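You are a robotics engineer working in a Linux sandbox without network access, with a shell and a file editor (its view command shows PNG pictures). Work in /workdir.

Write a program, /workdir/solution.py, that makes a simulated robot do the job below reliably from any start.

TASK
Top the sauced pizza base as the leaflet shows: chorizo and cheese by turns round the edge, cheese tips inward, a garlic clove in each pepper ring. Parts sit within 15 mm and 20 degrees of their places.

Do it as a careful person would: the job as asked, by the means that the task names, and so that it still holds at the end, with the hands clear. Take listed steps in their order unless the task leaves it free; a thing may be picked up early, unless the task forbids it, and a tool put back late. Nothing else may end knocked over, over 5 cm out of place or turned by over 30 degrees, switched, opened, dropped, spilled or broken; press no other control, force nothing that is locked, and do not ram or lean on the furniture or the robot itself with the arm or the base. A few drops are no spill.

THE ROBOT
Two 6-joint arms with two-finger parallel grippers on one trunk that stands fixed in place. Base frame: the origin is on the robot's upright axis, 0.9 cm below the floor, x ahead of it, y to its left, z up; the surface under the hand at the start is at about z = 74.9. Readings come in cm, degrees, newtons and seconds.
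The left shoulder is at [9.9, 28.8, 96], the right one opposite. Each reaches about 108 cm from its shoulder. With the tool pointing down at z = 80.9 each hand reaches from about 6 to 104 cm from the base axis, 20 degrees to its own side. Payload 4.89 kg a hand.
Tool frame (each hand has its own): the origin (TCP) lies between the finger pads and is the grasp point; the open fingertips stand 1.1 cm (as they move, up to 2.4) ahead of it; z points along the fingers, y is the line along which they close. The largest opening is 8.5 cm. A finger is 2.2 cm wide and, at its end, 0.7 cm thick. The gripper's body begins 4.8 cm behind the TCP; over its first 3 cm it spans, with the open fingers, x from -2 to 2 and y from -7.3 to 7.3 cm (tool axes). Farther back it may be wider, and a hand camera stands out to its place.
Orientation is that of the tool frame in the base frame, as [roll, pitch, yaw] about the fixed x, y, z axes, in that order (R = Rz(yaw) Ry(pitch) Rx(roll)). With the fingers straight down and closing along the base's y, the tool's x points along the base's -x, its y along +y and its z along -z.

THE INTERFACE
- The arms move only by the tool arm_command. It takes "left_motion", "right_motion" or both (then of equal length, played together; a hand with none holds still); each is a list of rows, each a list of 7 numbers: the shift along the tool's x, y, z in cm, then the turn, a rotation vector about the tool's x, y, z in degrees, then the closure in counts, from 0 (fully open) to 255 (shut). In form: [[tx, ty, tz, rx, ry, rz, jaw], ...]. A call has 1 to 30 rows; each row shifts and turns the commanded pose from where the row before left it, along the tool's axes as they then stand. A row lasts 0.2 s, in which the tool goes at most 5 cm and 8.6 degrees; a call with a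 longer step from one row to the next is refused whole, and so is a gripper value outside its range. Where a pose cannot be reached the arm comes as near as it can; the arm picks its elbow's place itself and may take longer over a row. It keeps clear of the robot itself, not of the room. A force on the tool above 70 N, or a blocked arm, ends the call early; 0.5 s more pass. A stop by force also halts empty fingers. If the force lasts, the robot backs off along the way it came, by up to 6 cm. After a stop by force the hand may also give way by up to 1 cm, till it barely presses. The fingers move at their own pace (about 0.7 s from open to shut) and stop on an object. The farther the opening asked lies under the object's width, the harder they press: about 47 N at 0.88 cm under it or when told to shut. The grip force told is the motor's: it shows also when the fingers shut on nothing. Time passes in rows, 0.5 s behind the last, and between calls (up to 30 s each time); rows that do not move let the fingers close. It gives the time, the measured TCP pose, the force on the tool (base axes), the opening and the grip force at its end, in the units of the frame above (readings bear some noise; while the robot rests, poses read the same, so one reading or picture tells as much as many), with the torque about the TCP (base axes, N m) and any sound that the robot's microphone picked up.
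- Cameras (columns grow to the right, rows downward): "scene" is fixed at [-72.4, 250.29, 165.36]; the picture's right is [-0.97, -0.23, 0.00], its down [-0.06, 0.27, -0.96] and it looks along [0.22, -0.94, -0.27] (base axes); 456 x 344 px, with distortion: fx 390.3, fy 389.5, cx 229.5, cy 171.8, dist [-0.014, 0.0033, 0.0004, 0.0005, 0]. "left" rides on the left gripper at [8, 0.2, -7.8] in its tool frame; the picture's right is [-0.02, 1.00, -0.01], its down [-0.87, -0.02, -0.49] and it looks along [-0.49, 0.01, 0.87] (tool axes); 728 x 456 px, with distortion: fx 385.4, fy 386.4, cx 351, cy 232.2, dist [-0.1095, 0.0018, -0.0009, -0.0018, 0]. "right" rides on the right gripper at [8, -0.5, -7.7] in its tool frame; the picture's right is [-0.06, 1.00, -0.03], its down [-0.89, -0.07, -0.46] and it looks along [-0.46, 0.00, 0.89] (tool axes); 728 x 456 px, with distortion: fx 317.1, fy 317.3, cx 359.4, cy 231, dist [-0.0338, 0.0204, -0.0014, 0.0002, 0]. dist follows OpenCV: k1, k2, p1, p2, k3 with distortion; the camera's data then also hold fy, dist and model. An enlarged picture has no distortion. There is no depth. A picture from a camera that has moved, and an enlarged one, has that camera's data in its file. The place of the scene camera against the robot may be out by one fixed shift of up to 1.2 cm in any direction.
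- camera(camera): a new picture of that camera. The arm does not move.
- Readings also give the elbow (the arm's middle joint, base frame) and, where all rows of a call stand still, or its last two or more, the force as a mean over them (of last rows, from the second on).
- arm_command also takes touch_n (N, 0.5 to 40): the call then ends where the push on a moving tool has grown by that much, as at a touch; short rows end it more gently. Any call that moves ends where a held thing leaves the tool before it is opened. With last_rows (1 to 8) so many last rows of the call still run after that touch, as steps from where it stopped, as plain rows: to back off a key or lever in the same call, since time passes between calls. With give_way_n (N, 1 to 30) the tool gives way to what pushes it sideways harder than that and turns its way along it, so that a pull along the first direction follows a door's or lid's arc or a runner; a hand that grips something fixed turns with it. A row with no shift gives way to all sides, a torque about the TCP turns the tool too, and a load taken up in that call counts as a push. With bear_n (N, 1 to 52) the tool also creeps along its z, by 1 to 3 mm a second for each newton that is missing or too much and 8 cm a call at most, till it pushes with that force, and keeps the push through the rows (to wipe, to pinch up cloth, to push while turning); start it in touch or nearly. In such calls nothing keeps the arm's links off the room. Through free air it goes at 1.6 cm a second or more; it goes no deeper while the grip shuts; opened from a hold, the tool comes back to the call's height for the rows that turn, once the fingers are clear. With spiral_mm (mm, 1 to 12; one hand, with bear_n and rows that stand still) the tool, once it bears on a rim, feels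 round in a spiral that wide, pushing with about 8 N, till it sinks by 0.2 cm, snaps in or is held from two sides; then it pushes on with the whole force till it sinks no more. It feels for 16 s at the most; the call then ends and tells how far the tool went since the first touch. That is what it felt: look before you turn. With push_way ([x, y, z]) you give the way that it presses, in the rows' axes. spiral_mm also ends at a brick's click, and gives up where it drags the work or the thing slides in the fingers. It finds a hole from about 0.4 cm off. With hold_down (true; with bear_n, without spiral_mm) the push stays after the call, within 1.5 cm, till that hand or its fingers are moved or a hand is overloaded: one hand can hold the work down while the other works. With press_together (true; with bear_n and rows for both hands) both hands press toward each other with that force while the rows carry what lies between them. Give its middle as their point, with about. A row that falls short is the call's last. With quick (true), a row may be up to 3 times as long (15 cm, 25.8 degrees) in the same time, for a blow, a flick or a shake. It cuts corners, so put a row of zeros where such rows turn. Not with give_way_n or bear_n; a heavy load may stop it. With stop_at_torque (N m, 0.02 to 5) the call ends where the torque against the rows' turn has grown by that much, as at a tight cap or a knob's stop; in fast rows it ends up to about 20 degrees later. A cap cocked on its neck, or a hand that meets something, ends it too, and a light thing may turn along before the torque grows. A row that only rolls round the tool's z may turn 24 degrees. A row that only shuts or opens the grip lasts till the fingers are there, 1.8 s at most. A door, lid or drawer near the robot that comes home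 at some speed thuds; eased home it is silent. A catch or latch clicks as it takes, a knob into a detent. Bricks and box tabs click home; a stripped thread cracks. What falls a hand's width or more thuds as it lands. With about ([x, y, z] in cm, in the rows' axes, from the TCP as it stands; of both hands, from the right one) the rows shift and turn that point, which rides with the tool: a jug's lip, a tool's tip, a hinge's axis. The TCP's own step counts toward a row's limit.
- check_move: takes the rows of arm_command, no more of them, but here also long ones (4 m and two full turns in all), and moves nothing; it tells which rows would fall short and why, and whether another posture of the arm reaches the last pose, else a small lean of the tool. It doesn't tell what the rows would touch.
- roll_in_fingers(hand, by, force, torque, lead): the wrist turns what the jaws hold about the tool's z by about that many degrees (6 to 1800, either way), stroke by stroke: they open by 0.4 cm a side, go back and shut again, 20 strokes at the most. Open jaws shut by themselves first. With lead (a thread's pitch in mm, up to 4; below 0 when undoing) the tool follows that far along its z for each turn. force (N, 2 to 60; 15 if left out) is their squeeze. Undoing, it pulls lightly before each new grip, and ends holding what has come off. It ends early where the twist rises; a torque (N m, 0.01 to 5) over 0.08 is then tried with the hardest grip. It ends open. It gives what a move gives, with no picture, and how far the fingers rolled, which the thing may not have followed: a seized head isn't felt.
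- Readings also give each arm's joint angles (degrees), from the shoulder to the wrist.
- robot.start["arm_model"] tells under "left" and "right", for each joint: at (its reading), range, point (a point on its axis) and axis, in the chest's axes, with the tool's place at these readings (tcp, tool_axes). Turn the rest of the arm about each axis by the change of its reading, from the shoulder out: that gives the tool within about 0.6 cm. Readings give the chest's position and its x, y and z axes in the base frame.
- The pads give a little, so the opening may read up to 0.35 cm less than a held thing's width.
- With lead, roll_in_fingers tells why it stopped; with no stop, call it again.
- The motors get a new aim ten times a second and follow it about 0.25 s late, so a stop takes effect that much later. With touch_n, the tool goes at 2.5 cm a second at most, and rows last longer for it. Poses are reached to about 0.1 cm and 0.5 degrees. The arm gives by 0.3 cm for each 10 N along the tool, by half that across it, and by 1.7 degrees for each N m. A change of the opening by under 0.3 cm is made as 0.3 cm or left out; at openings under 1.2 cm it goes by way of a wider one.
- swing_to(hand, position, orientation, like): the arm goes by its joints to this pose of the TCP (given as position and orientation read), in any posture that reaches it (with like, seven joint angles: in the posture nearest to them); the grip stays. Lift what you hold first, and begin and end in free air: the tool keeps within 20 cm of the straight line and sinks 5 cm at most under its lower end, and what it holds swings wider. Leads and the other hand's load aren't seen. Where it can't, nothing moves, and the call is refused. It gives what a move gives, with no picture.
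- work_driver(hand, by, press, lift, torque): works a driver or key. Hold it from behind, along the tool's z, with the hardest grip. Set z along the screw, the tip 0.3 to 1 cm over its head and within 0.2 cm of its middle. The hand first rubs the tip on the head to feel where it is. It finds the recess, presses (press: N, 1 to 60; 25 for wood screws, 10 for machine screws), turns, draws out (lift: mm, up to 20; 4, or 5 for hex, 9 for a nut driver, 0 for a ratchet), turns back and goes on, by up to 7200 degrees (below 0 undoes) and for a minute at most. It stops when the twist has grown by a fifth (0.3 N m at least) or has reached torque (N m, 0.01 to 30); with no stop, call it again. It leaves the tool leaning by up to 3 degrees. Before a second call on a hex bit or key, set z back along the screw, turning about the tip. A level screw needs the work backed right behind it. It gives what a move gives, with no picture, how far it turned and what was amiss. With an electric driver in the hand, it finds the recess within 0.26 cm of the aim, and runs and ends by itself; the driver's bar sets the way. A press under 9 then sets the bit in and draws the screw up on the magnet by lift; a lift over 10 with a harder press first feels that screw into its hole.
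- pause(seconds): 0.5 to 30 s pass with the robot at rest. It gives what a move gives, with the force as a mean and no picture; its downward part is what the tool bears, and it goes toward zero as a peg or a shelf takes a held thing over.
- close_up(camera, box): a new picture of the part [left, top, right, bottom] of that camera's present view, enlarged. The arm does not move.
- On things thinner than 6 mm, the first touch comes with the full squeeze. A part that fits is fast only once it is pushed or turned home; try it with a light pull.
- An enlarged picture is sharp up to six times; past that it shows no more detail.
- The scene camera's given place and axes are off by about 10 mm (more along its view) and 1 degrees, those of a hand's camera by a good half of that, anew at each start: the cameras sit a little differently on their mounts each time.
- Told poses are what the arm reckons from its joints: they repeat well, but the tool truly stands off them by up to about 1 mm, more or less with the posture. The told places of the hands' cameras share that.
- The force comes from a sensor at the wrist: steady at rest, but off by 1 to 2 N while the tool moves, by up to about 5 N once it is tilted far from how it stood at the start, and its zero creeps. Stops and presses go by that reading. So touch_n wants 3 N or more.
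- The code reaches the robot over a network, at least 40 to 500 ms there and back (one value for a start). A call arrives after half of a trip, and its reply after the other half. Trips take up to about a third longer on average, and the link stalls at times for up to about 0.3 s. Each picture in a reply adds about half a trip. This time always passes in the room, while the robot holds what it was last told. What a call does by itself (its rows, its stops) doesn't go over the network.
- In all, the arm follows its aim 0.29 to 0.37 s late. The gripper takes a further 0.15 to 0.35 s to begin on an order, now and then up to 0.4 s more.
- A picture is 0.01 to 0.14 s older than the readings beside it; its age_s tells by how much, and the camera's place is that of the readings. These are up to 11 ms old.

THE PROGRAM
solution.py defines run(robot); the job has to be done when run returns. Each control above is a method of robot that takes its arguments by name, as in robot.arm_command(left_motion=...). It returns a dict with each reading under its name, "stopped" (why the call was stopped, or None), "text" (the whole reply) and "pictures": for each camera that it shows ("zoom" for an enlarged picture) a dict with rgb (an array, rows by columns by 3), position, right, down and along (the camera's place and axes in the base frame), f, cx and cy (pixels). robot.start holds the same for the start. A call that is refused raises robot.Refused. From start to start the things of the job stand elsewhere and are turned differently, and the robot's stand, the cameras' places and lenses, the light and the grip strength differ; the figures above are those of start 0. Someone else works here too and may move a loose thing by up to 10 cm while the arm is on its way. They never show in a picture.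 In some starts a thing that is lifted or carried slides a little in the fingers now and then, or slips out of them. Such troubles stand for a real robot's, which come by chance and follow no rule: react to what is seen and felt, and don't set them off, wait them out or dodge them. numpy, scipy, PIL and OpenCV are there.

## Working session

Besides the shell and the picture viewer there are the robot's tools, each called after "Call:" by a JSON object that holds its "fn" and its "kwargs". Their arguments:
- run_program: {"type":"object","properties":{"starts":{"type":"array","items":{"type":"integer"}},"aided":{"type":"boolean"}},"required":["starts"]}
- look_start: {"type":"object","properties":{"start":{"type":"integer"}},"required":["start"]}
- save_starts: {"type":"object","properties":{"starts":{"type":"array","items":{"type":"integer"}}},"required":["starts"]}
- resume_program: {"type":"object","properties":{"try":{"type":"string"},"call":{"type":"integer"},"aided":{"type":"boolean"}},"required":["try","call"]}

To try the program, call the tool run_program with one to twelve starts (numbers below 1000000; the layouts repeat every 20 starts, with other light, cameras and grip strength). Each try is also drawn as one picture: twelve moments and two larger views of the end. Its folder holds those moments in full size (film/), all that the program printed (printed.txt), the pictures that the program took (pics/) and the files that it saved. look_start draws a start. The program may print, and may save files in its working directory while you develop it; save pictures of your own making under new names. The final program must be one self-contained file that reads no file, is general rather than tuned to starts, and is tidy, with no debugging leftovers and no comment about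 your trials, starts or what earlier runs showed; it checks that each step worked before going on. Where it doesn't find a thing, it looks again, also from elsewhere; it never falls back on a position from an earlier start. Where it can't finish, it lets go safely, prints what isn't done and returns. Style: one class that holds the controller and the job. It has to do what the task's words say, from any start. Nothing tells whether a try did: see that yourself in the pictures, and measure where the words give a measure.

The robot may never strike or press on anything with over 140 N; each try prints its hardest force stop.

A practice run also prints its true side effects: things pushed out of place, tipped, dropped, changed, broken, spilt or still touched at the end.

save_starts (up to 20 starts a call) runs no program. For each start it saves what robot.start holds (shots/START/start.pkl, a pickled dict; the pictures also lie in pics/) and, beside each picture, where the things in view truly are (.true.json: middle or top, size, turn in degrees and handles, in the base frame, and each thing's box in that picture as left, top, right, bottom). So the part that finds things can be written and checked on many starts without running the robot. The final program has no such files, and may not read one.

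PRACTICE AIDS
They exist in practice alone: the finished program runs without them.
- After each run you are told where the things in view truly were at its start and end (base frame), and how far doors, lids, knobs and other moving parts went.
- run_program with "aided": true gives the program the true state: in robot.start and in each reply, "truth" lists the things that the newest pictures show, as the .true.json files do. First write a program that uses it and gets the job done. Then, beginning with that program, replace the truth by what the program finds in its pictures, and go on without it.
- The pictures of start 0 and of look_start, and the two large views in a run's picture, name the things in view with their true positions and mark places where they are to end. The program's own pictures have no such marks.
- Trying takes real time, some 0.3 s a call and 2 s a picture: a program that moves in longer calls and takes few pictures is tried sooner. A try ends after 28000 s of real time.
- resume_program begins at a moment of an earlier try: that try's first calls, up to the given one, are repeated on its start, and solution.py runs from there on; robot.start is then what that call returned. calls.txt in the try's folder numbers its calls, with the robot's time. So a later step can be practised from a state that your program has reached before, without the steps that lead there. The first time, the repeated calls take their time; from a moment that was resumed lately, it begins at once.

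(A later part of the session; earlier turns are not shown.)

Call:
{"fn": "run_program", "kwargs": {"starts": [2,3,4,7,9,10,11,12,14,16,17,19], "aided": true}}

```text
start 2: the program ran to its end; ended at 1129 s after 567 calls; force stops 0; side effects: none; picture: runs/029_start2/film.png
truly, at the start (base frame, cm): chorizo slice middle [78.0, 16.3, 74.9], turned -120.0 degrees; sheep cheese piece middle [71.1, -50.4, 75.0], turned 26.0 degrees; chorizo slice middle [56.5, 10.1, 74.9], turned 66.0 degrees; sheep cheese piece middle [40.8, -20.3, 73.8], turned -66.0 degrees; chorizo slice middle [43.9, 2.1, 73.8], turned -12.0 degrees; sheep cheese piece middle [61.0, -28.0, 75.0], turned 171.0 degrees; chorizo slice middle [82.1, 20.6, 73.8], turned 174.0 degrees; chorizo slice middle [78.5, 36.2, 73.8], turned 111.0 degrees; sheep cheese piece middle [43.4, -31.6, 73.8], turned 4.0 degrees; chorizo slice middle [62.0, 15.1, 74.9], turned -104.0 degrees; sheep cheese piece middle [64.5, -55.5, 73.8], turned -100.0 degrees; yellow pepper ring middle [67.2, -32.0, 75.0], turned -51.0 degrees; garlic clove middle [91.9, 23.3, 74.0], turned -54.0 degrees; green pepper ring middle [64.1, -42.4, 75.0], turned -171.0 degrees; yellow pepper ring middle [67.1, 27.6, 75.0], turned -89.0 degrees; garlic clove middle [80.0, 8.0, 74.0], turned 103.0 degrees
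truly, at the end (base frame, cm): chorizo slice middle [67.3, -18.6, 75.0], turned 169.0 degrees; sheep cheese piece middle [57.1, -1.9, 75.0], turned 137.0 degrees; chorizo slice middle [57.4, -16.2, 75.0], turned 137.0 degrees; sheep cheese piece middle [62.2, -18.4, 75.0], turned -103.0 degrees; chorizo slice middle [71.4, -1.3, 75.0], turned 73.0 degrees; sheep cheese piece middle [71.7, -15.4, 75.0], turned -43.0 degrees; chorizo slice middle [74.5, -11.1, 75.0], turned 162.0 degrees; sheep cheese piece middle [74.0, -5.8, 75.0], turned 17.0 degrees; chorizo slice middle [54.3, -6.5, 75.0], turned 76.0 degrees; sheep cheese piece middle [54.8, -11.6, 75.0], turned -163.0 degrees; chorizo slice middle [61.3, 1.0, 75.0], turned -157.0 degrees; sheep cheese piece middle [66.5, 1.0, 75.0], turned 77.0 degrees; yellow pepper ring middle [60.1, -7.7, 75.0], turned -13.0 degrees; garlic clove middle [63.3, -12.8, 75.2], turned -102.0 degrees; green pepper ring middle [65.3, -4.5, 75.0], turned -103.0 degrees; garlic clove middle [65.2, -4.4, 75.2], turned 77.0 degrees
TRUE worst (0.43 3.00 3.00)
grip 8.2 force 4.3 real 871s rest@153 lost@166 lost@246 doubt@449 notthere@453 notthere@496 notthere@501 notthere@505 search@505
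The pizza is topped as the leaflet shows.

start 3: the program ran to its end; ended at 1214 s after 566 calls; force stops 0; side effects: none; picture: runs/029_start3/film.png
truly, at the start (base frame, cm): chorizo slice middle [53.9, 35.2, 75.2], turned 8.0 degrees; sheep cheese piece middle [70.7, -37.7, 75.2], turned 167.0 degrees; chorizo slice middle [61.9, 34.3, 75.2], turned -17.0 degrees; sheep cheese piece middle [49.4, -53.0, 74.1], turned -19.0 degrees; chorizo slice middle [81.5, 12.1, 74.1], turned 2.0 degrees; sheep cheese piece middle [58.2, -55.9, 74.1], turned 86.0 degrees; sheep cheese piece middle [48.1, -10.5, 74.1], turned -10.0 degrees; chorizo slice middle [54.3, 29.8, 75.2], turned -103.0 degrees; sheep cheese piece middle [81.9, -22.9, 74.1], turned 160.0 degrees; chorizo slice middle [46.2, 23.0, 74.1], turned -154.0 degrees; sheep cheese piece middle [62.1, -45.4, 75.2], turned 13.0 degrees; green pepper ring middle [74.4, -29.5, 75.2], turned 57.0 degrees; garlic clove middle [76.9, 26.0, 75.4], turned -95.0 degrees; yellow pepper ring middle [66.8, 22.3, 75.2], turned -150.0 degrees; garlic clove middle [78.7, -32.9, 75.4], turned -11.0 degrees; green pepper ring middle [74.8, 13.1, 75.2], turned 24.0 degrees
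truly, at the end (base frame, cm): chorizo slice middle [56.9, -5.4, 75.3], turned -45.0 degrees; sheep cheese piece middle [58.8, -0.4, 75.3], turned 146.0 degrees; chorizo slice middle [72.8, 2.2, 75.3], turned 56.0 degrees; sheep cheese piece middle [75.2, -11.6, 75.3], turned -35.0 degrees; chorizo slice middle [77.1, -7.0, 75.3], turned 2.0 degrees; sheep cheese piece middle [58.0, -10.4, 75.3], turned -154.0 degrees; chorizo slice middle [61.2, -14.6, 75.3], turned 175.0 degrees; sheep cheese piece middle [66.3, -16.0, 75.3], turned -95.0 degrees; chorizo slice middle [71.4, -15.6, 75.3], turned -170.0 degrees; sheep cheese piece middle [67.8, 3.9, 75.3], turned 86.0 degrees; chorizo slice middle [62.5, 3.0, 75.3], turned 148.0 degrees; sheep cheese piece middle [76.1, -1.9, 75.3], turned 26.0 degrees; green pepper ring middle [62.6, -5.8, 75.3], turned 87.0 degrees; garlic clove middle [62.8, -6.0, 75.5], turned 176.0 degrees; yellow pepper ring middle [66.7, -10.5, 75.3], turned 175.0 degrees; garlic clove middle [67.4, -1.6, 75.5], turned 86.0 degrees
TRUE worst (0.47 1.50 0.00)
grip 4.2 force 3.2 real 927s lost@207 notthere@214 notthere@239 notthere@244 notthere@248 notthere@252 search@252 lost@392 touch@520
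The pizza is topped as the leaflet shows.

start 4: the program ran to its end; ended at 1193 s after 521 calls; force stops 0; side effects: none; picture: runs/029_start4/film.png
truly, at the start (base frame, cm): chorizo slice middle [58.6, 46.3, 75.7], turned -13.0 degrees; sheep cheese piece middle [59.0, -32.2, 74.6], turned 62.0 degrees; chorizo slice middle [50.5, 37.5, 74.6], turned -131.0 degrees; sheep cheese piece middle [53.2, 3.5, 74.6], turned 120.0 degrees; chorizo slice middle [36.7, 39.5, 74.6], turned 32.0 degrees; sheep cheese piece middle [71.4, -9.7, 75.8], turned -89.0 degrees; chorizo slice middle [94.2, 53.5, 74.6], turned 30.0 degrees; sheep cheese piece middle [52.3, -13.5, 74.6], turned -46.0 degrees; chorizo slice middle [46.3, 43.7, 74.6], turned 54.0 degrees; sheep cheese piece middle [81.0, -0.2, 75.8], turned -48.0 degrees; chorizo slice middle [45.7, 19.1, 74.6], turned -124.0 degrees; sheep cheese piece middle [87.0, -12.6, 75.8], turned -54.0 degrees; green pepper ring middle [77.7, -6.1, 75.8], turned -167.0 degrees; garlic clove middle [82.6, 45.2, 75.9], turned 11.0 degrees; yellow pepper ring middle [72.8, 40.2, 75.8], turned -131.0 degrees; garlic clove middle [84.9, -8.8, 75.9], turned -151.0 degrees
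truly, at the end (base frame, cm): chorizo slice middle [68.3, 27.3, 75.8], turned -107.0 degrees; sheep cheese piece middle [80.4, 20.5, 75.8], turned 16.0 degrees; chorizo slice middle [61.3, 20.2, 75.8], turned -160.0 degrees; sheep cheese piece middle [73.3, 27.1, 75.8], turned 75.0 degrees; chorizo slice middle [73.9, 7.9, 75.8], turned -56.0 degrees; sheep cheese piece middle [61.7, 14.8, 75.8], turned -164.0 degrees; chorizo slice middle [80.9, 15.2, 75.8], turned 8.0 degrees; sheep cheese piece middle [68.7, 8.0, 75.8], turned -104.0 degrees; chorizo slice middle [78.0, 24.9, 75.8], turned 71.0 degrees; sheep cheese piece middle [78.1, 10.8, 75.8], turned -44.0 degrees; chorizo slice middle [64.1, 10.4, 75.8], turned -63.0 degrees; sheep cheese piece middle [64.1, 24.4, 75.8], turned 136.0 degrees; green pepper ring middle [75.2, 16.6, 75.8], turned 164.0 degrees; garlic clove middle [72.0, 21.8, 76.0], turned 68.0 degrees; yellow pepper ring middle [72.0, 21.9, 75.8], turned -103.0 degrees; garlic clove middle [70.1, 13.4, 76.0], turned -105.0 degrees
TRUE worst (0.40 8.00 1.00)
grip 5.8 force 3.5 real 893s lost@138 notthere@145 search@145
The pizza is topped as the leaflet shows.

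start 7: the program ran to its end; ended at 1453 s after 721 calls; force stops 0; side effects: none; picture: runs/029_start7/film.png
truly, at the start (base frame, cm): chorizo slice middle [43.3, 6.9, 74.1], turned 39.0 degrees; sheep cheese piece middle [61.5, -26.5, 75.4], turned 152.0 degrees; chorizo slice middle [87.3, 37.2, 74.1], turned 41.0 degrees; sheep cheese piece middle [48.3, -35.5, 75.4], turned -167.0 degrees; chorizo slice middle [64.5, 20.8, 75.3], turned -80.0 degrees; sheep cheese piece middle [76.9, -40.6, 74.7], turned -101.0 degrees; chorizo slice middle [54.1, 18.9, 75.3], turned 38.0 degrees; sheep cheese piece middle [49.3, -41.6, 75.4], turned -78.0 degrees; sheep cheese piece middle [42.4, -8.2, 74.2], turned 164.0 degrees; chorizo slice middle [50.9, 44.5, 74.1], turned -131.0 degrees; sheep cheese piece middle [42.5, -28.0, 74.2], turned -23.0 degrees; yellow pepper ring middle [65.2, 30.1, 75.4], turned -167.0 degrees; garlic clove middle [88.4, 26.0, 74.3], turned 36.0 degrees; green pepper ring middle [61.2, 45.6, 74.8], turned 87.0 degrees; garlic clove middle [71.6, -32.9, 75.5], turned -90.0 degrees; yellow pepper ring middle [69.4, -48.1, 75.4], turned -112.0 degrees
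truly, at the end (base frame, cm): chorizo slice middle [55.9, 2.1, 75.3], turned 26.0 degrees; sheep cheese piece middle [70.0, 4.0, 75.4], turned 53.0 degrees; chorizo slice middle [72.2, -10.0, 75.3], turned -4.0 degrees; sheep cheese piece middle [54.4, -2.9, 75.4], turned 174.0 degrees; chorizo slice middle [73.3, 0.1, 75.3], turned -42.0 degrees; sheep cheese piece middle [68.1, -13.1, 75.4], turned -67.0 degrees; chorizo slice middle [63.0, -14.0, 75.3], turned -47.0 degrees; sheep cheese piece middle [58.3, -11.9, 75.4], turned -126.0 degrees; chorizo slice middle [54.7, -8.1, 75.3], turned 26.0 degrees; sheep cheese piece middle [73.9, -5.2, 75.4], turned -6.0 degrees; chorizo slice middle [65.2, 6.1, 75.3], turned 46.0 degrees; sheep cheese piece middle [60.3, 4.9, 75.4], turned 114.0 degrees; yellow pepper ring middle [68.1, -2.2, 75.4], turned -155.0 degrees; garlic clove middle [60.2, -5.8, 75.5], turned -157.0 degrees; green pepper ring middle [62.4, 0.0, 75.4], turned 112.0 degrees; garlic clove middle [62.5, 0.0, 75.5], turned 114.0 degrees
TRUE worst (0.47 2.50 1.00)
grip 10.5 force 4.4 real 1046s notthere@147 off@147 search@151 lost@223 touch@224 rest@231 lost@244 doubt@254 notthere@258 lost@276 notthere@283 rest@309 lost@321 rest@329 notthere@376 notthere@380 notthere@384 notthere@388 search@388 rest@444
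The pizza is topped as the leaflet shows.

start 9: the program ran to its end; ended at 1069 s after 460 calls; force stops 0; side effects: none; picture: runs/029_start9/film.png
truly, at the start (base frame, cm): chorizo slice middle [75.3, 47.3, 73.8], turned -66.0 degrees; sheep cheese piece middle [85.9, -50.8, 73.9], turned 27.0 degrees; chorizo slice middle [83.5, 30.7, 75.1], turned 132.0 degrees; sheep cheese piece middle [61.4, -25.3, 75.1], turned -16.0 degrees; chorizo slice middle [106.7, 18.3, 73.8], turned -137.0 degrees; sheep cheese piece middle [98.7, -40.5, 73.9], turned 5.0 degrees; chorizo slice middle [50.0, 19.1, 73.8], turned 124.0 degrees; sheep cheese piece middle [62.4, -46.7, 75.1], turned -57.0 degrees; chorizo slice middle [49.5, 31.1, 73.8], turned -41.0 degrees; sheep cheese piece middle [52.0, -29.8, 75.1], turned 157.0 degrees; chorizo slice middle [63.9, 15.6, 73.8], turned 62.0 degrees; sheep cheese piece middle [86.3, -25.3, 73.9], turned 17.0 degrees; yellow pepper ring middle [84.2, 15.0, 75.1], turned 19.0 degrees; garlic clove middle [92.2, 22.3, 75.3], turned 38.0 degrees; green pepper ring middle [81.6, 23.2, 75.1], turned -42.0 degrees; yellow pepper ring middle [70.0, -34.7, 75.1], turned -38.0 degrees
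truly, at the end (base frame, cm): chorizo slice middle [79.2, 6.5, 75.1], turned -33.0 degrees; sheep cheese piece middle [83.3, 2.5, 75.1], turned 33.0 degrees; chorizo slice middle [85.1, -2.5, 75.1], turned 121.0 degrees; sheep cheese piece middle [83.6, -7.8, 75.1], turned -28.0 degrees; chorizo slice middle [80.1, -12.0, 75.1], turned -152.0 degrees; sheep cheese piece middle [74.1, 7.5, 75.1], turned 93.0 degrees; chorizo slice middle [63.6, -3.4, 75.1], turned 130.0 degrees; sheep cheese piece middle [65.7, -8.5, 75.1], turned -148.0 degrees; chorizo slice middle [68.6, 6.1, 75.1], turned -95.0 degrees; sheep cheese piece middle [65.1, 1.8, 75.1], turned 152.0 degrees; chorizo slice middle [69.4, -12.4, 75.1], turned -101.0 degrees; sheep cheese piece middle [74.7, -13.3, 75.1], turned -87.0 degrees; yellow pepper ring middle [78.9, -2.6, 75.1], turned 2.0 degrees; garlic clove middle [74.4, -7.4, 75.3], turned -86.0 degrees; green pepper ring middle [74.6, -7.5, 75.1], turned -87.0 degrees; garlic clove middle [74.2, 1.6, 75.3], turned 93.0 degrees
TRUE worst (0.44 1.50 0.00)
grip 4.5 force 3.7 real 798s 
The pizza is topped as the leaflet shows.

start 10: the program ran to its end; ended at 1138 s after 470 calls; force stops 0; side effects: none; picture: runs/029_start10/film.png
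truly, at the start (base frame, cm): chorizo slice middle [76.5, 23.1, 76.3], turned -164.0 degrees; sheep cheese piece middle [55.4, -14.2, 75.3], turned -107.0 degrees; chorizo slice middle [53.1, 24.2, 75.2], turned -177.0 degrees; sheep cheese piece middle [48.7, -25.4, 75.3], turned -128.0 degrees; chorizo slice middle [70.2, 36.8, 75.2], turned -59.0 degrees; sheep cheese piece middle [94.2, -47.0, 75.3], turned 93.0 degrees; chorizo slice middle [70.8, 12.5, 76.3], turned -129.0 degrees; sheep cheese piece middle [67.1, -52.0, 75.8], turned 175.0 degrees; chorizo slice middle [101.1, 20.7, 75.2], turned -139.0 degrees; sheep cheese piece middle [55.5, -42.7, 75.3], turned -19.0 degrees; chorizo slice middle [77.4, 34.0, 75.2], turned 86.0 degrees; sheep cheese piece middle [77.1, -31.1, 76.4], turned -39.0 degrees; yellow pepper ring middle [77.8, -38.5, 76.4], turned 68.0 degrees; garlic clove middle [95.0, 20.7, 75.4], turned 108.0 degrees; green pepper ring middle [85.6, 32.6, 75.3], turned 46.0 degrees; garlic clove middle [95.4, -39.0, 75.4], turned -80.0 degrees
truly, at the end (base frame, cm): chorizo slice middle [67.5, -16.8, 76.5], turned -134.0 degrees; sheep cheese piece middle [71.7, -20.2, 76.5], turned -117.0 degrees; chorizo slice middle [85.5, -5.4, 76.5], turned -178.0 degrees; sheep cheese piece middle [86.7, -10.6, 76.5], turned 2.0 degrees; chorizo slice middle [67.0, -6.1, 76.5], turned -91.0 degrees; sheep cheese piece middle [66.2, -11.4, 76.5], turned -178.0 degrees; chorizo slice middle [85.7, -15.9, 76.5], turned 174.0 degrees; sheep cheese piece middle [81.1, -1.8, 76.5], turned 62.0 degrees; chorizo slice middle [76.9, -21.6, 76.5], turned 172.0 degrees; sheep cheese piece middle [70.9, -2.4, 76.5], turned 123.0 degrees; chorizo slice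 middle [76.0, -0.4, 76.5], turned -39.0 degrees; sheep cheese piece middle [81.9, -19.8, 76.5], turned -57.0 degrees; yellow pepper ring middle [72.5, -9.1, 76.5], turned 55.0 degrees; garlic clove middle [78.6, -6.9, 76.7], turned 66.0 degrees; green pepper ring middle [74.4, -15.1, 76.5], turned -23.0 degrees; garlic clove middle [80.5, -12.7, 76.7], turned -25.0 degrees
TRUE worst (0.55 7.50 1.00)
grip 4.7 force 3.4 real 851s lost@272
The pizza is topped as the leaflet shows.

start 11: the program ran to its end; ended at 926 s after 462 calls; force stops 0; side effects: none; picture: runs/029_start11/film.png
truly, at the start (base frame, cm): chorizo slice middle [42.6, 26.5, 73.7], turned 53.0 degrees; sheep cheese piece middle [55.7, -49.9, 73.8], turned 38.0 degrees; chorizo slice middle [61.8, 24.3, 75.0], turned -87.0 degrees; sheep cheese piece middle [71.5, -28.6, 75.0], turned -101.0 degrees; chorizo slice middle [65.1, 41.5, 73.7], turned -139.0 degrees; sheep cheese piece middle [47.0, -37.7, 75.0], turned 150.0 degrees; chorizo slice middle [86.5, 28.8, 75.0], turned 49.0 degrees; sheep cheese piece middle [60.7, -35.7, 75.0], turned 38.0 degrees; chorizo slice middle [68.0, 11.6, 74.4], turned -121.0 degrees; sheep cheese piece middle [51.5, -14.5, 73.8], turned 64.0 degrees; chorizo slice middle [60.2, 19.5, 75.0], turned -158.0 degrees; sheep cheese piece middle [89.0, -40.1, 73.8], turned -87.0 degrees; green pepper ring middle [80.9, 30.2, 75.0], turned 28.0 degrees; yellow pepper ring middle [65.5, -30.1, 75.0], turned -91.0 degrees; garlic clove middle [69.7, -40.3, 75.2], turned 137.0 degrees; green pepper ring middle [77.0, 10.6, 75.0], turned 66.0 degrees
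truly, at the end (base frame, cm): chorizo slice middle [72.8, 1.7, 75.0], turned -54.0 degrees; sheep cheese piece middle [77.2, -1.0, 75.0], turned 48.0 degrees; chorizo slice middle [60.9, -11.3, 75.0], turned -101.0 degrees; sheep cheese piece middle [64.0, -15.5, 75.0], turned -132.0 degrees; chorizo slice middle [63.1, -1.3, 75.0], turned 144.0 degrees; sheep cheese piece middle [61.1, -6.3, 75.0], turned 168.0 degrees; chorizo slice middle [80.1, -5.2, 75.0], turned 66.0 degrees; sheep cheese piece middle [80.2, -10.3, 75.0], turned -12.0 degrees; chorizo slice middle [78.0, -15.0, 75.0], turned -60.0 degrees; sheep cheese piece middle [67.4, 1.0, 75.0], turned 108.0 degrees; chorizo slice middle [68.4, -18.0, 75.0], turned 107.0 degrees; sheep cheese piece middle [73.5, -17.7, 75.0], turned -72.0 degrees; green pepper ring middle [66.5, -9.6, 75.0], turned 24.0 degrees; garlic clove middle [74.8, -6.7, 75.1], turned 17.0 degrees; yellow pepper ring middle [71.9, -12.3, 75.0], turned -73.0 degrees; garlic clove middle [66.7, -9.5, 75.1], turned -162.0 degrees
TRUE worst (0.45 6.00 1.00)
grip 3.5 force 2.9 real 778s 
The pizza is topped as the leaflet shows.

start 12: the program ran to its end; ended at 943 s after 464 calls; force stops 0; side effects: none; picture: runs/029_start12/film.png
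truly, at the start (base frame, cm): chorizo slice middle [43.9, 20.2, 74.8], turned 120.0 degrees; sheep cheese piece middle [53.8, -29.3, 74.9], turned 52.0 degrees; chorizo slice middle [51.3, 25.1, 74.8], turned 4.0 degrees; sheep cheese piece middle [52.9, -14.2, 74.9], turned -26.0 degrees; chorizo slice middle [83.4, 38.8, 76.1], turned 155.0 degrees; sheep cheese piece middle [75.2, -11.3, 74.9], turned 108.0 degrees; chorizo slice middle [51.4, 41.5, 74.8], turned 31.0 degrees; sheep cheese piece middle [51.8, 9.0, 74.9], turned -180.0 degrees; chorizo slice middle [68.6, 26.2, 76.1], turned -121.0 degrees; sheep cheese piece middle [54.6, -7.5, 74.9], turned 11.0 degrees; chorizo slice middle [80.5, 24.0, 75.5], turned 32.0 degrees; sheep cheese piece middle [68.9, -35.6, 76.1], turned -123.0 degrees; green pepper ring middle [70.2, 41.3, 76.1], turned -15.0 degrees; garlic clove middle [93.0, 42.1, 75.0], turned -34.0 degrees; green pepper ring middle [74.3, 30.0, 76.1], turned -11.0 degrees; garlic clove middle [81.2, 29.8, 76.3], turned -112.0 degrees
truly, at the end (base frame, cm): chorizo slice middle [64.5, -1.2, 76.1], turned 177.0 degrees; sheep cheese piece middle [62.1, 3.8, 76.1], turned -165.0 degrees; chorizo slice middle [82.0, 3.4, 76.1], turned -10.0 degrees; sheep cheese piece middle [64.8, 13.6, 76.1], turned 135.0 degrees; chorizo slice middle [79.4, 13.6, 76.1], turned -171.0 degrees; sheep cheese piece middle [74.6, 16.0, 76.1], turned 74.0 degrees; chorizo slice middle [69.3, 16.5, 76.1], turned -58.0 degrees; sheep cheese piece middle [69.3, -3.6, 76.1], turned -105.0 degrees; chorizo slice middle [61.8, 9.1, 76.1], turned -127.0 degrees; sheep cheese piece middle [81.8, 8.7, 76.1], turned 14.0 degrees; chorizo slice middle [74.6, -3.9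, 76.1], turned -89.0 degrees; sheep cheese piece middle [79.1, -1.0, 76.1], turned -46.0 degrees; green pepper ring middle [76.2, 5.2, 76.1], turned -103.0 degrees; garlic clove middle [73.2, 10.6, 76.3], turned 78.0 degrees; yellow pepper ring middle [73.1, 10.6, 76.1], turned 74.0 degrees; garlic clove middle [76.3, 5.2, 76.3], turned -16.0 degrees
TRUE worst (0.41 4.50 0.00)
grip 4.8 force 4.8 real 765s 
The pizza is topped as the leaflet shows.

start 14: the program ran to its end; ended at 1106 s after 518 calls; force stops 0; side effects: none; picture: runs/029_start14/film.png
truly, at the start (base frame, cm): sheep cheese piece middle [47.6, -21.6, 75.0], turned -59.0 degrees; chorizo slice middle [95.3, 36.4, 74.9], turned -157.0 degrees; sheep cheese piece middle [50.7, -8.9, 75.0], turned -166.0 degrees; chorizo slice middle [85.0, 36.9, 74.9], turned -42.0 degrees; sheep cheese piece middle [71.6, -51.9, 75.8], turned 123.0 degrees; chorizo slice middle [61.5, 24.1, 76.1], turned -36.0 degrees; sheep cheese piece middle [87.3, -44.5, 76.2], turned -48.0 degrees; chorizo slice middle [49.6, 34.0, 74.9], turned 79.0 degrees; sheep cheese piece middle [64.7, -44.5, 76.2], turned -78.0 degrees; chorizo slice middle [92.7, 22.8, 74.9], turned -93.0 degrees; sheep cheese piece middle [63.0, -32.8, 76.2], turned 64.0 degrees; yellow pepper ring middle [78.0, -31.1, 76.2], turned 119.0 degrees; garlic clove middle [86.4, 28.3, 76.3], turned 76.0 degrees; green pepper ring middle [78.5, 24.6, 76.2], turned 54.0 degrees; garlic clove middle [85.5, -34.4, 76.3], turned -92.0 degrees; yellow pepper ring middle [81.0, -43.7, 76.2], turned 87.0 degrees
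truly, at the end (base frame, cm): chorizo slice middle [64.7, -14.5, 76.1], turned 147.0 degrees; sheep cheese piece middle [63.1, -9.7, 76.1], turned -173.0 degrees; chorizo slice middle [63.6, -4.9, 76.1], turned 175.0 degrees; sheep cheese piece middle [66.8, -1.1, 76.1], turned 127.0 degrees; chorizo slice middle [81.2, -12.5, 76.1], turned -66.0 degrees; sheep cheese piece middle [78.0, -16.1, 76.1], turned -56.0 degrees; chorizo slice middle [71.3, 0.8, 76.1], turned -114.0 degrees; sheep cheese piece middle [68.6, -17.2, 76.1], turned -114.0 degrees; chorizo slice middle [80.1, -3.0, 76.1], turned 114.0 degrees; sheep cheese piece middle [81.6, -7.8, 76.1], turned 7.0 degrees; chorizo slice middle [73.6, -18.2, 76.1], turned -174.0 degrees; sheep cheese piece middle [76.1, 0.0, 76.1], turned 66.0 degrees; yellow pepper ring middle [75.8, -6.2, 76.1], turned 127.0 degrees; garlic clove middle [74.9, -12.1, 76.3], turned -53.0 degrees; green pepper ring middle [74.8, -12.0, 76.1], turned 39.0 degrees; garlic clove middle [75.8, -6.1, 76.3], turned 37.0 degrees
TRUE worst (0.45 3.50 0.00)
grip 2.7 force 3.4 real 868s lost@277 notthere@301 search@336
The pizza is topped as the leaflet shows.

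start 16: the program ran to its end; ended at 1951 s after 779 calls; force stops 0; side effects: none; picture: runs/029_start16/film.png
truly, at the start (base frame, cm): chorizo slice middle [85.7, 41.4, 75.1], turned 116.0 degrees; sheep cheese piece middle [84.1, -27.5, 75.2], turned -54.0 degrees; chorizo slice middle [47.0, 43.2, 74.0], turned -112.0 degrees; sheep cheese piece middle [81.9, -36.1, 74.0], turned -73.0 degrees; chorizo slice middle [83.8, 32.2, 75.1], turned -109.0 degrees; sheep cheese piece middle [48.7, -9.3, 74.0], turned 70.0 degrees; chorizo slice middle [51.1, 30.6, 74.0], turned 74.0 degrees; sheep cheese piece middle [99.3, -21.2, 74.0], turned -66.0 degrees; chorizo slice middle [58.1, 29.4, 75.1], turned 150.0 degrees; sheep cheese piece middle [104.4, -13.0, 74.0], turned 38.0 degrees; chorizo slice middle [65.2, 45.4, 75.1], turned 92.0 degrees; sheep cheese piece middle [72.6, -37.3, 74.0], turned -120.0 degrees; green pepper ring middle [78.4, -14.0, 75.2], turned 119.0 degrees; garlic clove middle [83.5, 46.4, 75.3], turned -9.0 degrees; yellow pepper ring middle [75.8, 46.5, 75.2], turned -99.0 degrees; garlic clove middle [82.5, -8.1, 75.3], turned -20.0 degrees
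truly, at the end (base frame, cm): chorizo slice middle [65.5, 5.8, 75.1], turned 129.0 degrees; sheep cheese piece middle [68.7, 2.2, 75.2], turned -124.0 degrees; chorizo slice middle [81.7, 4.8, 75.1], turned -172.0 degrees; sheep cheese piece middle [64.7, 10.5, 75.2], turned 176.0 degrees; chorizo slice middle [82.2, 14.2, 75.1], turned -88.0 degrees; sheep cheese piece middle [78.8, 17.6, 75.2], turned 56.0 degrees; chorizo slice middle [73.2, 0.5, 75.1], turned -16.0 degrees; sheep cheese piece middle [77.9, 1.7, 75.2], turned -63.0 degrees; chorizo slice middle [74.3, 19.5, 75.1], turned 60.0 degrees; chorizo slice middle [65.9, 15.1, 75.1], turned 47.0 degrees; sheep cheese piece middle [82.9, 9.4, 75.2], turned -4.0 degrees; green pepper ring middle [77.3, 11.7, 75.2], turned -156.0 degrees; garlic clove middle [75.7, 6.3, 75.3], turned -63.0 degrees; yellow pepper ring middle [75.6, 6.4, 75.2], turned -148.0 degrees; garlic clove middle [77.4, 11.9, 75.3], turned 29.0 degrees; green pepper ring middle [70.1, 8.2, 75.2], turned 122.0 degrees
TRUE worst (0.35 5.50 4.00)
grip 5.4 force 4.9 real 1360s rest@172 lost@186 lost@208 lost@229 lost@273 rest@281 rest@324 noplan@498 noplan@502 noplan@566 noplan@570 noplan@610 noplan@614 noplan@618 noplan@622 noplan@626 notthere@630 noplan@634 noplan@638 noplan@642 noplan@646 noplan@650 noplan@654 noplan@658 noplan@662 noplan@666 noplan@670 noplan@674 noplan@682 noplan@686
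Not done; still to be laid: cheese

start 17: the program ran to its end; ended at 1450 s after 662 calls; force stops 0; side effects: none; picture: runs/029_start17/film.png
truly, at the start (base frame, cm): chorizo slice middle [46.3, 22.1, 75.3], turned -24.0 degrees; sheep cheese piece middle [81.9, -15.9, 76.5], turned 49.0 degrees; chorizo slice middle [61.2, 37.8, 76.4], turned -102.0 degrees; sheep cheese piece middle [60.7, -31.4, 76.5], turned 71.0 degrees; chorizo slice middle [52.4, 24.9, 75.3], turned -6.0 degrees; sheep cheese piece middle [86.4, -42.8, 75.3], turned 116.0 degrees; chorizo slice middle [71.3, 52.9, 75.3], turned -128.0 degrees; sheep cheese piece middle [102.1, -23.0, 75.3], turned -98.0 degrees; chorizo slice middle [78.6, 44.0, 76.4], turned 68.0 degrees; sheep cheese piece middle [74.0, -44.4, 75.3], turned 127.0 degrees; chorizo slice middle [71.6, 43.7, 76.4], turned 46.0 degrees; sheep cheese piece middle [73.9, -25.4, 76.5], turned 118.0 degrees; green pepper ring middle [77.8, -36.9, 76.5], turned -57.0 degrees; garlic clove middle [90.3, 30.2, 75.5], turned 164.0 degrees; yellow pepper ring middle [74.3, -16.5, 76.5], turned -170.0 degrees; garlic clove middle [94.2, -26.5, 75.5], turned -62.0 degrees
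truly, at the end (base frame, cm): chorizo slice middle [64.0, 0.7, 76.4], turned 2.0 degrees; sheep cheese piece middle [79.5, 9.3, 76.5], turned 44.0 degrees; chorizo slice middle [70.5, -6.0, 76.4], turned 139.0 degrees; sheep cheese piece middle [64.3, 5.4, 76.5], turned 164.0 degrees; chorizo slice middle [75.6, 12.1, 76.4], turned 71.0 degrees; sheep cheese piece middle [81.6, 0.5, 76.5], turned -16.0 degrees; chorizo slice middle [79.6, -3.7, 76.4], turned 168.0 degrees; sheep cheese piece middle [75.2, -5.9, 76.5], turned -77.0 degrees; chorizo slice middle [82.1, 5.3, 76.4], turned 71.0 degrees; sheep cheese piece middle [66.3, -3.3, 76.5], turned -136.0 degrees; chorizo slice middle [66.6, 9.8, 76.4], turned -12.0 degrees; sheep cheese piece middle [70.9, 11.7, 76.5], turned 104.0 degrees; green pepper ring middle [69.2, 2.0, 76.5], turned 8.0 degrees; garlic clove middle [69.2, 2.1, 76.6], turned -167.0 degrees; yellow pepper ring middle [72.0, 6.7, 76.5], turned -78.0 degrees; garlic clove middle [74.1, -1.1, 76.6], turned -73.0 degrees
TRUE worst (0.43 9.00 5.00)
grip 4.1 force 3.7 real 1055s lost@231 lost@252 rest@259 notthere@278 search@282 lost@387 notthere@428 notthere@450 doubt@456 doubt@462 notthere@484 off@484 search@488
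The pizza is topped as the leaflet shows.

start 19: the program ran to its end; ended at 1116 s after 549 calls; force stops 0; side effects: none; picture: runs/029_start19/film.png
truly, at the start (base frame, cm): chorizo slice middle [56.1, 17.7, 75.1], turned -30.0 degrees; sheep cheese piece middle [60.3, 1.9, 75.1], turned 115.0 degrees; chorizo slice middle [69.9, 24.4, 76.3], turned 87.0 degrees; sheep cheese piece middle [71.4, -45.6, 75.1], turned -3.0 degrees; chorizo slice middle [62.7, 34.5, 75.1], turned -99.0 degrees; sheep cheese piece middle [60.1, -11.0, 75.1], turned -16.0 degrees; chorizo slice middle [78.7, 41.3, 76.3], turned 58.0 degrees; sheep cheese piece middle [68.2, -36.6, 76.3], turned -85.0 degrees; chorizo slice middle [56.7, 36.4, 75.1], turned -25.0 degrees; sheep cheese piece middle [104.2, -30.1, 75.1], turned -22.0 degrees; chorizo slice middle [78.4, 50.6, 75.1], turned 168.0 degrees; sheep cheese piece middle [64.8, -25.6, 76.3], turned 122.0 degrees; yellow pepper ring middle [81.5, -23.0, 76.3], turned 140.0 degrees; garlic clove middle [103.3, 40.9, 75.3], turned -45.0 degrees; green pepper ring middle [85.8, 40.2, 76.3], turned -115.0 degrees; garlic clove middle [95.2, -13.4, 75.3], turned -138.0 degrees
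truly, at the end (base frame, cm): chorizo slice middle [89.4, 6.4, 76.2], turned 0.0 degrees; sheep cheese piece middle [86.6, 10.4, 76.2], turned 46.0 degrees; chorizo slice middle [71.3, 1.3, 76.2], turned 108.0 degrees; sheep cheese piece middle [82.7, -5.0, 76.2], turned -74.0 degrees; chorizo slice middle [87.1, -2.8, 76.2], turned -155.0 degrees; sheep cheese piece middle [89.1, 1.5, 76.2], turned -14.0 degrees; chorizo slice middle [82.7, 13.0, 76.2], turned 124.0 degrees; sheep cheese piece middle [73.8, -2.8, 76.2], turned -135.0 degrees; chorizo slice middle [78.0, -5.3, 76.2], turned -145.0 degrees; sheep cheese piece middle [77.8, 12.5, 76.2], turned 106.0 degrees; chorizo slice middle [73.6, 10.4, 76.2], turned 113.0 degrees; sheep cheese piece middle [71.4, 6.0, 76.2], turned 166.0 degrees; yellow pepper ring middle [76.5, 2.7, 76.2], turned -165.0 degrees; garlic clove middle [84.4, 5.0, 76.4], turned 18.0 degrees; green pepper ring middle [81.3, 0.0, 76.2], turned -159.0 degrees; garlic clove middle [81.2, 0.1, 76.4], turned -73.0 degrees
TRUE worst (0.49 5.50 3.00)
grip 3.3 force 2.4 real 908s rest@153 doubt@201 notthere@246 notthere@250 notthere@255 notthere@260 search@260
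The pizza is topped as the leaflet shows.
```

```bash
cd /workdir/dev; cat lg.sh; for r in 2 3 4 7 10 14 16 17; do echo "== $r"; grep -B9 -A3 '!! lost' ../runs/029_start$r/log.txt | grep -v thorough | cut -c1-170 | head -75; done | head -230
```

```text
# usage: lg.sh run from to [width]
awk -F'[][/]' -v a=$2 -v b=$3 '$2>=a && $2<=b' /workdir/runs/$1/log.txt | sed 's/  */ /g' | cut -c1-${4:-190} | head -${5:-60}
== 2
[157/63]   gap ask 3.16 got 3.17 F 0.2 dt 1.6
[159/63]   gap ask 1.88 got 1.85 F 0.0 dt 1.5
[160/63]   gap ask 1.77 got 1.76 F 0.1 dt 1.7
[161/63]   gap ask 1.68 got 1.67 F 0.0 dt 1.6
[162/63]   gap ask 1.59 got 1.61 F 0.1 dt 1.7
[163/63]   gap ask 1.53 got 1.56 F 0.1 dt 1.6
[164/63]   gap ask 1.48 got 1.47 F 0.0 dt 1.7
[165/63]   gap ask 1.39 got 1.41 F 1.5 dt 1.7
[166/63]   holds False F 0.0
[166/63] !! lost garlic (92.0 -36.7 80.7)
[167/63]   lower left 0.09 (0.4 0.7 1.0)
[168/63]   gap ask 2.56 got 2.55 F 0.1 dt 1.4
--
[237/81]   fit level 1 garlic (92.0 -36.7 74.0) d (0.01 -0.02 0.00) yaw 109 (-1) tilt 0 score 0.41 roll 0 true-me (-0.02 0.06 0.05) yaw 1 tilt 0
[238/81]   gap ask 2.80 got 2.79 F 0.1 dt 1.7
[240/81]   gap ask 1.48 got 1.47 F 0.2 dt 1.3
[241/81]   gap ask 1.39 got 1.41 F 0.0 dt 1.8
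[242/81]   gap ask 1.33 got 1.36 F 0.0 dt 1.5
[243/81]   gap ask 1.28 got 1.28 F 0.8 dt 1.9
[244/81]   gap ask 1.20 got 1.23 F 1.0 dt 1.6
[245/81]   gap ask 1.15 got 1.12 F 8.2 dt 1.7
[246/81]   holds False F 0.1
[246/81] !! lost garlic (92.1 -36.9 80.9)
[248/81]   gap ask 2.15 got 2.11 F 0.0 dt 1.4
[253/83] PLAN garlic right to 0.0 cost 124 grasp 2 dir 90 w 1.45 rooms 0.45 0.30 leans 15 15 t 0.9
== 3
[199/73]   gap ask 1.36 got 1.37 F 0.1 dt 1.9
[200/73]   gap ask 1.29 got 1.28 F 0.0 dt 2.0
[201/73]   gap ask 1.20 got 1.15 F 0.0 dt 2.0
[202/73]   gap ask 1.07 got 1.04 F 0.0 dt 1.9
[203/73]   gap ask 0.96 got 0.92 F 0.0 dt 1.9
[204/73]   gap ask 0.84 got 0.88 F 0.1 dt 2.0
[205/73]   gap ask 0.80 got 0.79 F 0.1 dt 2.0
[206/73]   gap ask 0.71 got 0.76 F 0.1 dt 1.9
[207/73]   holds False F 0.0
[207/73] !! lost garlic (78.6 -33.1 82.3)
[209/73]   gap ask 2.15 got 2.16 F 0.1 dt 1.7
[214/75] !! notthere garlic (78.5 -33.0 75.4)
--
[380/132]   gap ask 6.61 got 6.64 F 0.1 dt 1.8
[381/133]   fit level 1 chorizo (62.5 3.0 75.3) d (-0.07 -0.09 0.00) yaw -54 (-5) tilt 0 score 0.56  true-me (0.04 0.03 0.03) yaw 7 tilt 0
[385/135] PLAN chorizo left to 60.0 cost 5 grasp 2 dir 90 w 3.61 rooms 1.30 1.30 leans 2 15 t 0.8
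[387/136]   fit level 1 chorizo (61.7 34.2 75.2) d (-0.12 -0.00 0.00) yaw 29 (-7) tilt 16 score 0.56  true-me (0.21 0.09 0.00) yaw -1 tilt 0
[388/136]   gap ask 4.91 got 4.91 F 0.1 dt 2.0
[390/136]   gap ask 3.54 got 3.56 F 0.8 dt 1.7
[392/137]   fit level 1 chorizo (61.6 33.2 79.8) d (-0.17 -1.09 0.00) yaw 18 (-4) tilt 16 score 0.16  true-me (0.29 1.13 -4.55) yaw -6 tilt 0
[392/137]   holds False F 0.0
[392/137] !! lost chorizo (61.4 34.1 82.0)
[393/137]   STOP stopped in row 19 (left hand): the force on the tool changed by as much as was asked; the commanded pose now lies on the row's line, as far 
[393/137]   lower left 0.25 (1.2 0.4 1.8)
[395/137]   gap ask 4.31 got 4.32 F 0.2 dt 1.7
== 4
[126/51]   gap ask 0.81 got 0.87 F 0.0 dt 0.0
[127/52]   fit level 1 yellow ring (70.2 13.4 75.9) d (0.20 0.03 0.00) yaw 82 (6) tilt 0 score 0.58  true-me (-0.13 -0.02 -0.09) yaw -2 tilt 0
[132/54] PLAN yellow ring left to 90.0 cost 1 grasp 0 dir 135 w 2.21 rooms 1.30 1.30 leans 0 0 t 0.0
[134/55]   fit level 1 yellow ring (72.8 40.1 75.9) d (-0.01 0.02 0.00) yaw 136 (-4) tilt 0 score 0.45  true-me (-0.03 0.06 -0.06) yaw 3 tilt 0
[134/55]   gap ask 0.81 got 0.81 F 0.0 dt 0.0
[136/55]   gap ask 2.56 got 2.60 F 0.2 dt 1.9
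[138/56]   fit level 1 yellow ring (72.3 42.3 80.4) d (-0.56 2.21 0.00) yaw 139 (-2) tilt 0 score 0.09  
[138/56]   holds False F 0.1
[138/56] !! lost yellow ring (72.9 40.1 82.7)
[140/56]   gap ask 0.81 got 0.76 F 0.0 dt 1.7
[145/58] !! notthere yellow ring (72.8 40.1 75.9)
== 7
[215/88]   gap ask 1.35 got 1.32 F 0.0 dt 1.8
[216/88]   gap ask 1.24 got 1.27 F 0.0 dt 1.9
[217/88]   gap ask 1.19 got 1.24 F 0.1 dt 1.8
[218/88]   gap ask 1.16 got 1.11 F 0.6 dt 2.1
[219/88]   gap ask 1.03 got 1.08 F 0.3 dt 2.2
[220/88]   gap ask 1.00 got 1.00 F 0.2 dt 1.9
[221/88]   gap ask 0.92 got 0.89 F 0.4 dt 1.8
[222/88]   gap ask 0.81 got 0.81 F 1.6 dt 1.9
[223/88]   holds False F 0.3
[223/88] !! lost garlic (73.1 28.2 82.5)
[224/88]   STOP stopped in row 19 (left hand): the force on the tool changed by as much as was asked; the commanded pose now lies on the row's line, as far 
[224/88]   lower left 0.25 (-0.7 -0.2 -1.1)
[224/88] !! touch
--
[236/91]   gap ask 1.86 got 1.89 F 0.1 dt 1.5
[237/91]   gap ask 1.81 got 1.84 F 0.3 dt 1.9
[238/91]   gap ask 1.76 got 1.73 F 0.0 dt 1.9
[239/91]   gap ask 1.65 got 1.65 F 0.2 dt 1.8
[240/91]   gap ask 1.57 got 1.57 F 0.1 dt 1.9
[241/91]   gap ask 1.49 got 1.51 F 0.1 dt 1.8
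[242/91]   gap ask 1.43 got 1.40 F 0.0 dt 1.9
[243/91]   gap ask 1.32 got 1.35 F 1.2 dt 1.9
[244/91]   holds False F 0.1
[244/91] !! lost garlic (88.2 26.1 81.0)
[246/91]   gap ask 2.23 got 2.24 F 0.3 dt 1.5
--
[268/99]   gap ask 1.32 got 1.27 F 0.3 dt 1.9
[269/99]   gap ask 1.19 got 1.19 F 0.3 dt 1.8
[270/99]   gap ask 1.11 got 1.11 F 0.1 dt 1.9
[271/99]   gap ask 1.03 got 1.05 F 0.1 dt 1.8
[272/99]   gap ask 0.97 got 0.97 F 0.3 dt 1.9
[273/99]   gap ask 0.89 got 0.84 F 0.3 dt 1.8
[274/99]   gap ask 0.76 got 0.81 F 0.3 dt 1.9
[275/99]   gap ask 0.73 got 0.84 F 0.5 dt 1.8
[276/99]   holds False F 0.0
[276/99] !! lost garlic (88.4 -29.0 81.2)
[278/99]   gap ask 2.14 got 2.13 F 0.1 dt 1.8
[283/101] !! notthere garlic (88.6 -29.0 74.3)
--
[312/109]   gap ask 3.86 got 3.83 F 0.4 dt 1.8
[314/109]   gap ask 2.54 got 2.57 F 0.2 dt 1.5
[315/109]   gap ask 2.49 got 2.51 F 0.1 dt 1.9
[316/109]   gap ask 2.43 got 2.43 F 0.0 dt 1.9
[317/109]   gap ask 2.35 got 2.32 F 0.6 dt 1.8
[318/109]   gap ask 2.24 got 2.24 F 0.1 dt 1.9
[319/109]   gap ask 2.16 got 2.16 F 0.8 dt 1.8
[320/109]   gap ask 2.08 got 2.08 F 1.4 dt 2.0
[321/109]   holds False F 0.0
[321/109] !! lost garlic (88.2 26.3 81.1)
[322/109]   lower left 0.22 (-0.8 0.0 3.3)
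[324/109]   gap ask 3.21 got 3.24 F 0.0 dt 1.5
== 10
[260/91]   gap ask 6.72 got 6.73 F 0.2 dt 2.1
[261/92]   fit level 1 chorizo (77.0 -21.5 76.5) d (0.14 0.12 0.00) yaw -23 (4) tilt 0 score 0.52  true-me (-0.12 -0.10 0.03) yaw 0 tilt 0
[265/94] PLAN chorizo left to 120.0 cost 2 grasp 0 dir 105 w 3.72 rooms 1.30 1.30 leans 0 0 t 0.9
[267/95]   fit level 1 chorizo (53.2 24.2 75.2) d (-0.01 0.06 0.00) yaw -27 (-4) tilt 0 score 0.74  true-me (-0.12 -0.02 0.02) yaw 0 tilt 0
[268/95]   gap ask 5.02 got 4.99 F 0.0 dt 2.6
[270/95]   gap ask 3.66 got 3.72 F 0.1 dt 1.9
[272/96]   fit level 1 chorizo (51.5 24.5 79.7) d (-1.71 0.43 0.00) yaw -11 (-3) tilt 0 score 0.11  true-me (1.65 -0.44 -4.52) yaw -1 tilt 0
[272/96]   holds False F 0.1
[272/96] !! lost chorizo (53.2 24.1 81.8)
[274/96]   gap ask 4.42 got 4.40 F 0.0 dt 1.6
== 14
[265/91]   gap ask 6.38 got 6.37 F 0.1 dt 1.8
[266/92]   fit level 1 chorizo (73.6 -18.2 76.1) d (0.04 0.05 0.00) yaw -77 (6) tilt 0 score 0.53  true-me (-0.10 -0.12 0.02) yaw -7 tilt 0
[270/94] PLAN chorizo left to 0.0 cost 2 grasp 0 dir 90 w 3.38 rooms 1.30 1.30 leans 0 0 t 0.9
[272/95]   fit level 1 chorizo (85.0 36.9 74.9) d (-0.03 -0.00 0.00) yaw 5 (-5) tilt 0 score 0.77  true-me (0.02 -0.04 -0.01) yaw -2 tilt 0
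[273/95]   gap ask 4.68 got 4.72 F 0.2 dt 1.7
[275/95]   gap ask 3.31 got 3.32 F 0.1 dt 1.9
[277/96]   fit level 1 chorizo (85.2 37.4 79.4) d (0.18 0.45 0.00) yaw -1 (4) tilt 0 score 0.05  
[277/96]   holds False F 0.1
[277/96] !! lost chorizo (85.0 37.0 81.5)
[279/96]   gap ask 4.08 got 4.13 F 0.0 dt 1.6
[284/98] PLAN chorizo left to 0.0 cost 2 grasp 0 dir 90 w 3.38 rooms 1.30 1.30 leans 0 0 t 1.0
== 16
[178/68]   gap ask 2.27 got 2.28 F 0.1 dt 2.3
[179/68]   gap ask 2.20 got 2.21 F 0.1 dt 2.3
[180/68]   gap ask 2.13 got 2.21 F 0.1 dt 2.3
[181/68]   gap ask 2.13 got 2.11 F 0.0 dt 2.3
[182/68]   gap ask 2.03 got 2.04 F 0.1 dt 2.4
[183/68]   gap ask 1.96 got 1.92 F 0.1 dt 2.3
[184/68]   gap ask 1.84 got 1.88 F 0.2 dt 2.3
[185/68]   gap ask 1.80 got 1.80 F 1.2 dt 2.2
[186/68]   holds False F 0.1
[186/68] !! lost garlic (97.3 38.9 81.2)
[187/68]   lower left 0.09 (-1.2 0.0 2.4)
[188/68]   gap ask 2.73 got 2.76 F 0.2 dt 2.0
--
[200/71]   gap ask 1.28 got 1.27 F 0.1 dt 2.3
[201/71]   gap ask 1.19 got 1.20 F 0.1 dt 2.2
[202/71]   gap ask 1.12 got 1.12 F 0.5 dt 2.3
[203/71]   gap ask 1.04 got 1.03 F 0.8 dt 2.4
[204/71]   gap ask 0.95 got 1.00 F 0.2 dt 2.7
[205/71]   gap ask 0.92 got 0.89 F 0.0 dt 2.3
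[206/71]   gap ask 0.81 got 0.79 F 0.1 dt 2.3
[207/71]   gap ask 0.71 got 0.65 F 0.5 dt 2.3
[208/71]   holds False F 0.0
[208/71] !! lost garlic (83.2 -13.3 82.3)
[210/71]   gap ask 2.04 got 2.04 F 0.2 dt 2.0
[215/73] PLAN garlic right to 180.0 cost 69 grasp 2 dir 90 w 1.34 rooms 1.30 0.30 leans 15 15 t 1.5
--
[221/74]   gap ask 1.24 got 1.24 F 0.0 dt 2.3
[222/74]   gap ask 1.16 got 1.15 F 0.2 dt 2.3
[223/74]   gap ask 1.07 got 1.03 F 0.1 dt 2.3
[224/74]   gap ask 0.95 got 0.92 F 0.0 dt 2.6
[225/74]   gap ask 0.84 got 0.89 F 0.0 dt 2.7
[226/74]   gap ask 0.81 got 0.84 F 0.0 dt 2.4
[227/74]   gap ask 0.76 got 0.84 F 0.0 dt 2.5
[228/74]   gap ask 0.76 got 0.79 F 0.0 dt 2.3
[229/74]   holds False F 0.1
[229/74] !! lost garlic (84.1 -13.1 82.3)
[230/74]   lower left 0.15 (0.2 -0.4 3.3)
[232/74]   gap ask 2.04 got 2.08 F 0.0 dt 2.0
--
[265/82]   gap ask 1.24 got 1.27 F 0.0 dt 2.3
[266/82]   gap ask 1.19 got 1.15 F 0.1 dt 2.4
[267/82]   gap ask 1.07 got 1.08 F 0.1 dt 2.3
[268/82]   gap ask 1.00 got 1.00 F 0.1 dt 2.3
[269/82]   gap ask 0.92 got 0.84 F 0.0 dt 2.4
[270/82]   gap ask 0.76 got 0.84 F 0.1 dt 2.3
[271/82]   gap ask 0.76 got 0.84 F 0.0 dt 2.3
[272/82]   gap ask 0.76 got 0.68 F 0.1 dt 2.3
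[273/82]   holds False F 0.1
[273/82] !! lost garlic (85.4 -12.9 82.6)
[275/82]   gap ask 2.04 got 2.08 F 0.1 dt 2.1
[281/84] PLAN garlic left to REST cost 118 grasp 44 dir 120 w 1.65 rooms 1.30 1.30 leans 15 15 t 1.5
== 17
[223/78]   gap ask 1.28 got 1.25 F 0.0 dt 1.9
[224/78]   gap ask 1.17 got 1.16 F 0.1 dt 1.9
[225/78]   gap ask 1.08 got 1.07 F 0.1 dt 1.9
[226/78]   gap ask 0.99 got 0.99 F 0.1 dt 1.6
[227/78]   gap ask 0.91 got 0.84 F 0.0 dt 1.9
[228/78]   gap ask 0.76 got 0.72 F 0.1 dt 2.0
[229/78]   gap ask 0.64 got 0.64 F 0.1 dt 1.9
[230/78]   gap ask 0.56 got 0.52 F 0.0 dt 1.9
[231/78]   holds False F 0.1
[231/78] !! lost garlic (94.2 -26.4 82.8)
[232/78]   lower left 0.08 (-0.6 0.5 0.2)
[233/78]   gap ask 2.03 got 2.00 F 0.0 dt 2.0
--
[244/81]   gap ask 1.28 got 1.25 F 0.0 dt 2.1
[245/81]   gap ask 1.17 got 1.16 F 0.0 dt 1.9
[246/81]   gap ask 1.08 got 1.07 F 0.1 dt 1.9
[247/81]   gap ask 0.99 got 0.99 F 0.1 dt 1.9
[248/81]   gap ask 0.91 got 0.87 F 0.0 dt 1.9
[249/81]   gap ask 0.79 got 0.75 F 0.0 dt 2.1
[250/81]   gap ask 0.67 got 0.72 F 0.1 dt 2.1
[251/81]   gap ask 0.64 got 0.49 F 1.1 dt 1.9
[252/81]   holds False F 0.1
[252/81] !! lost garlic (94.1 -26.4 82.7)
[254/81]   gap ask 2.03 got 2.03 F 0.0 dt 1.6
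--
[376/123]   fit level 1 chorizo (66.6 9.8 76.5) d (0.03 0.09 0.00) yaw -28 (3) tilt 0 score 0.46  true-me (0.05 -0.01 -0.06) yaw 1 tilt 0
[380/125] PLAN chorizo left to 0.0 cost 1 grasp 0 dir 90 w 3.29 rooms 1.30 1.30 leans 0 0 t 1.0
[382/126]   fit level 1 chorizo (52.4 24.9 75.3) d (0.01 0.02 0.00) yaw 16 (3) tilt 0 score 0.75  true-me (-0.01 0.00 -0.02) yaw -7 tilt 0
[383/126]   gap ask 4.59 got 4.64 F 0.0 dt 2.2
[385/126]   gap ask 3.23 got 3.25 F 0.1 dt 1.5
[387/127]   fit level 1 chorizo (53.4 25.7 79.8) d (1.01 0.88 0.00) yaw -28 (3) tilt 0 score 0.08  
[387/127]   holds False F 0.1
[387/127] !! lost chorizo (52.4 24.9 82.0)
[389/127]   gap ask 3.99 got 4.03 F 0.0 dt 1.7
[394/129] PLAN chorizo left to 0.0 cost 1 grasp 0 dir 90 w 3.29 rooms 1.30 1.30 leans 0 0 t 1.0
```

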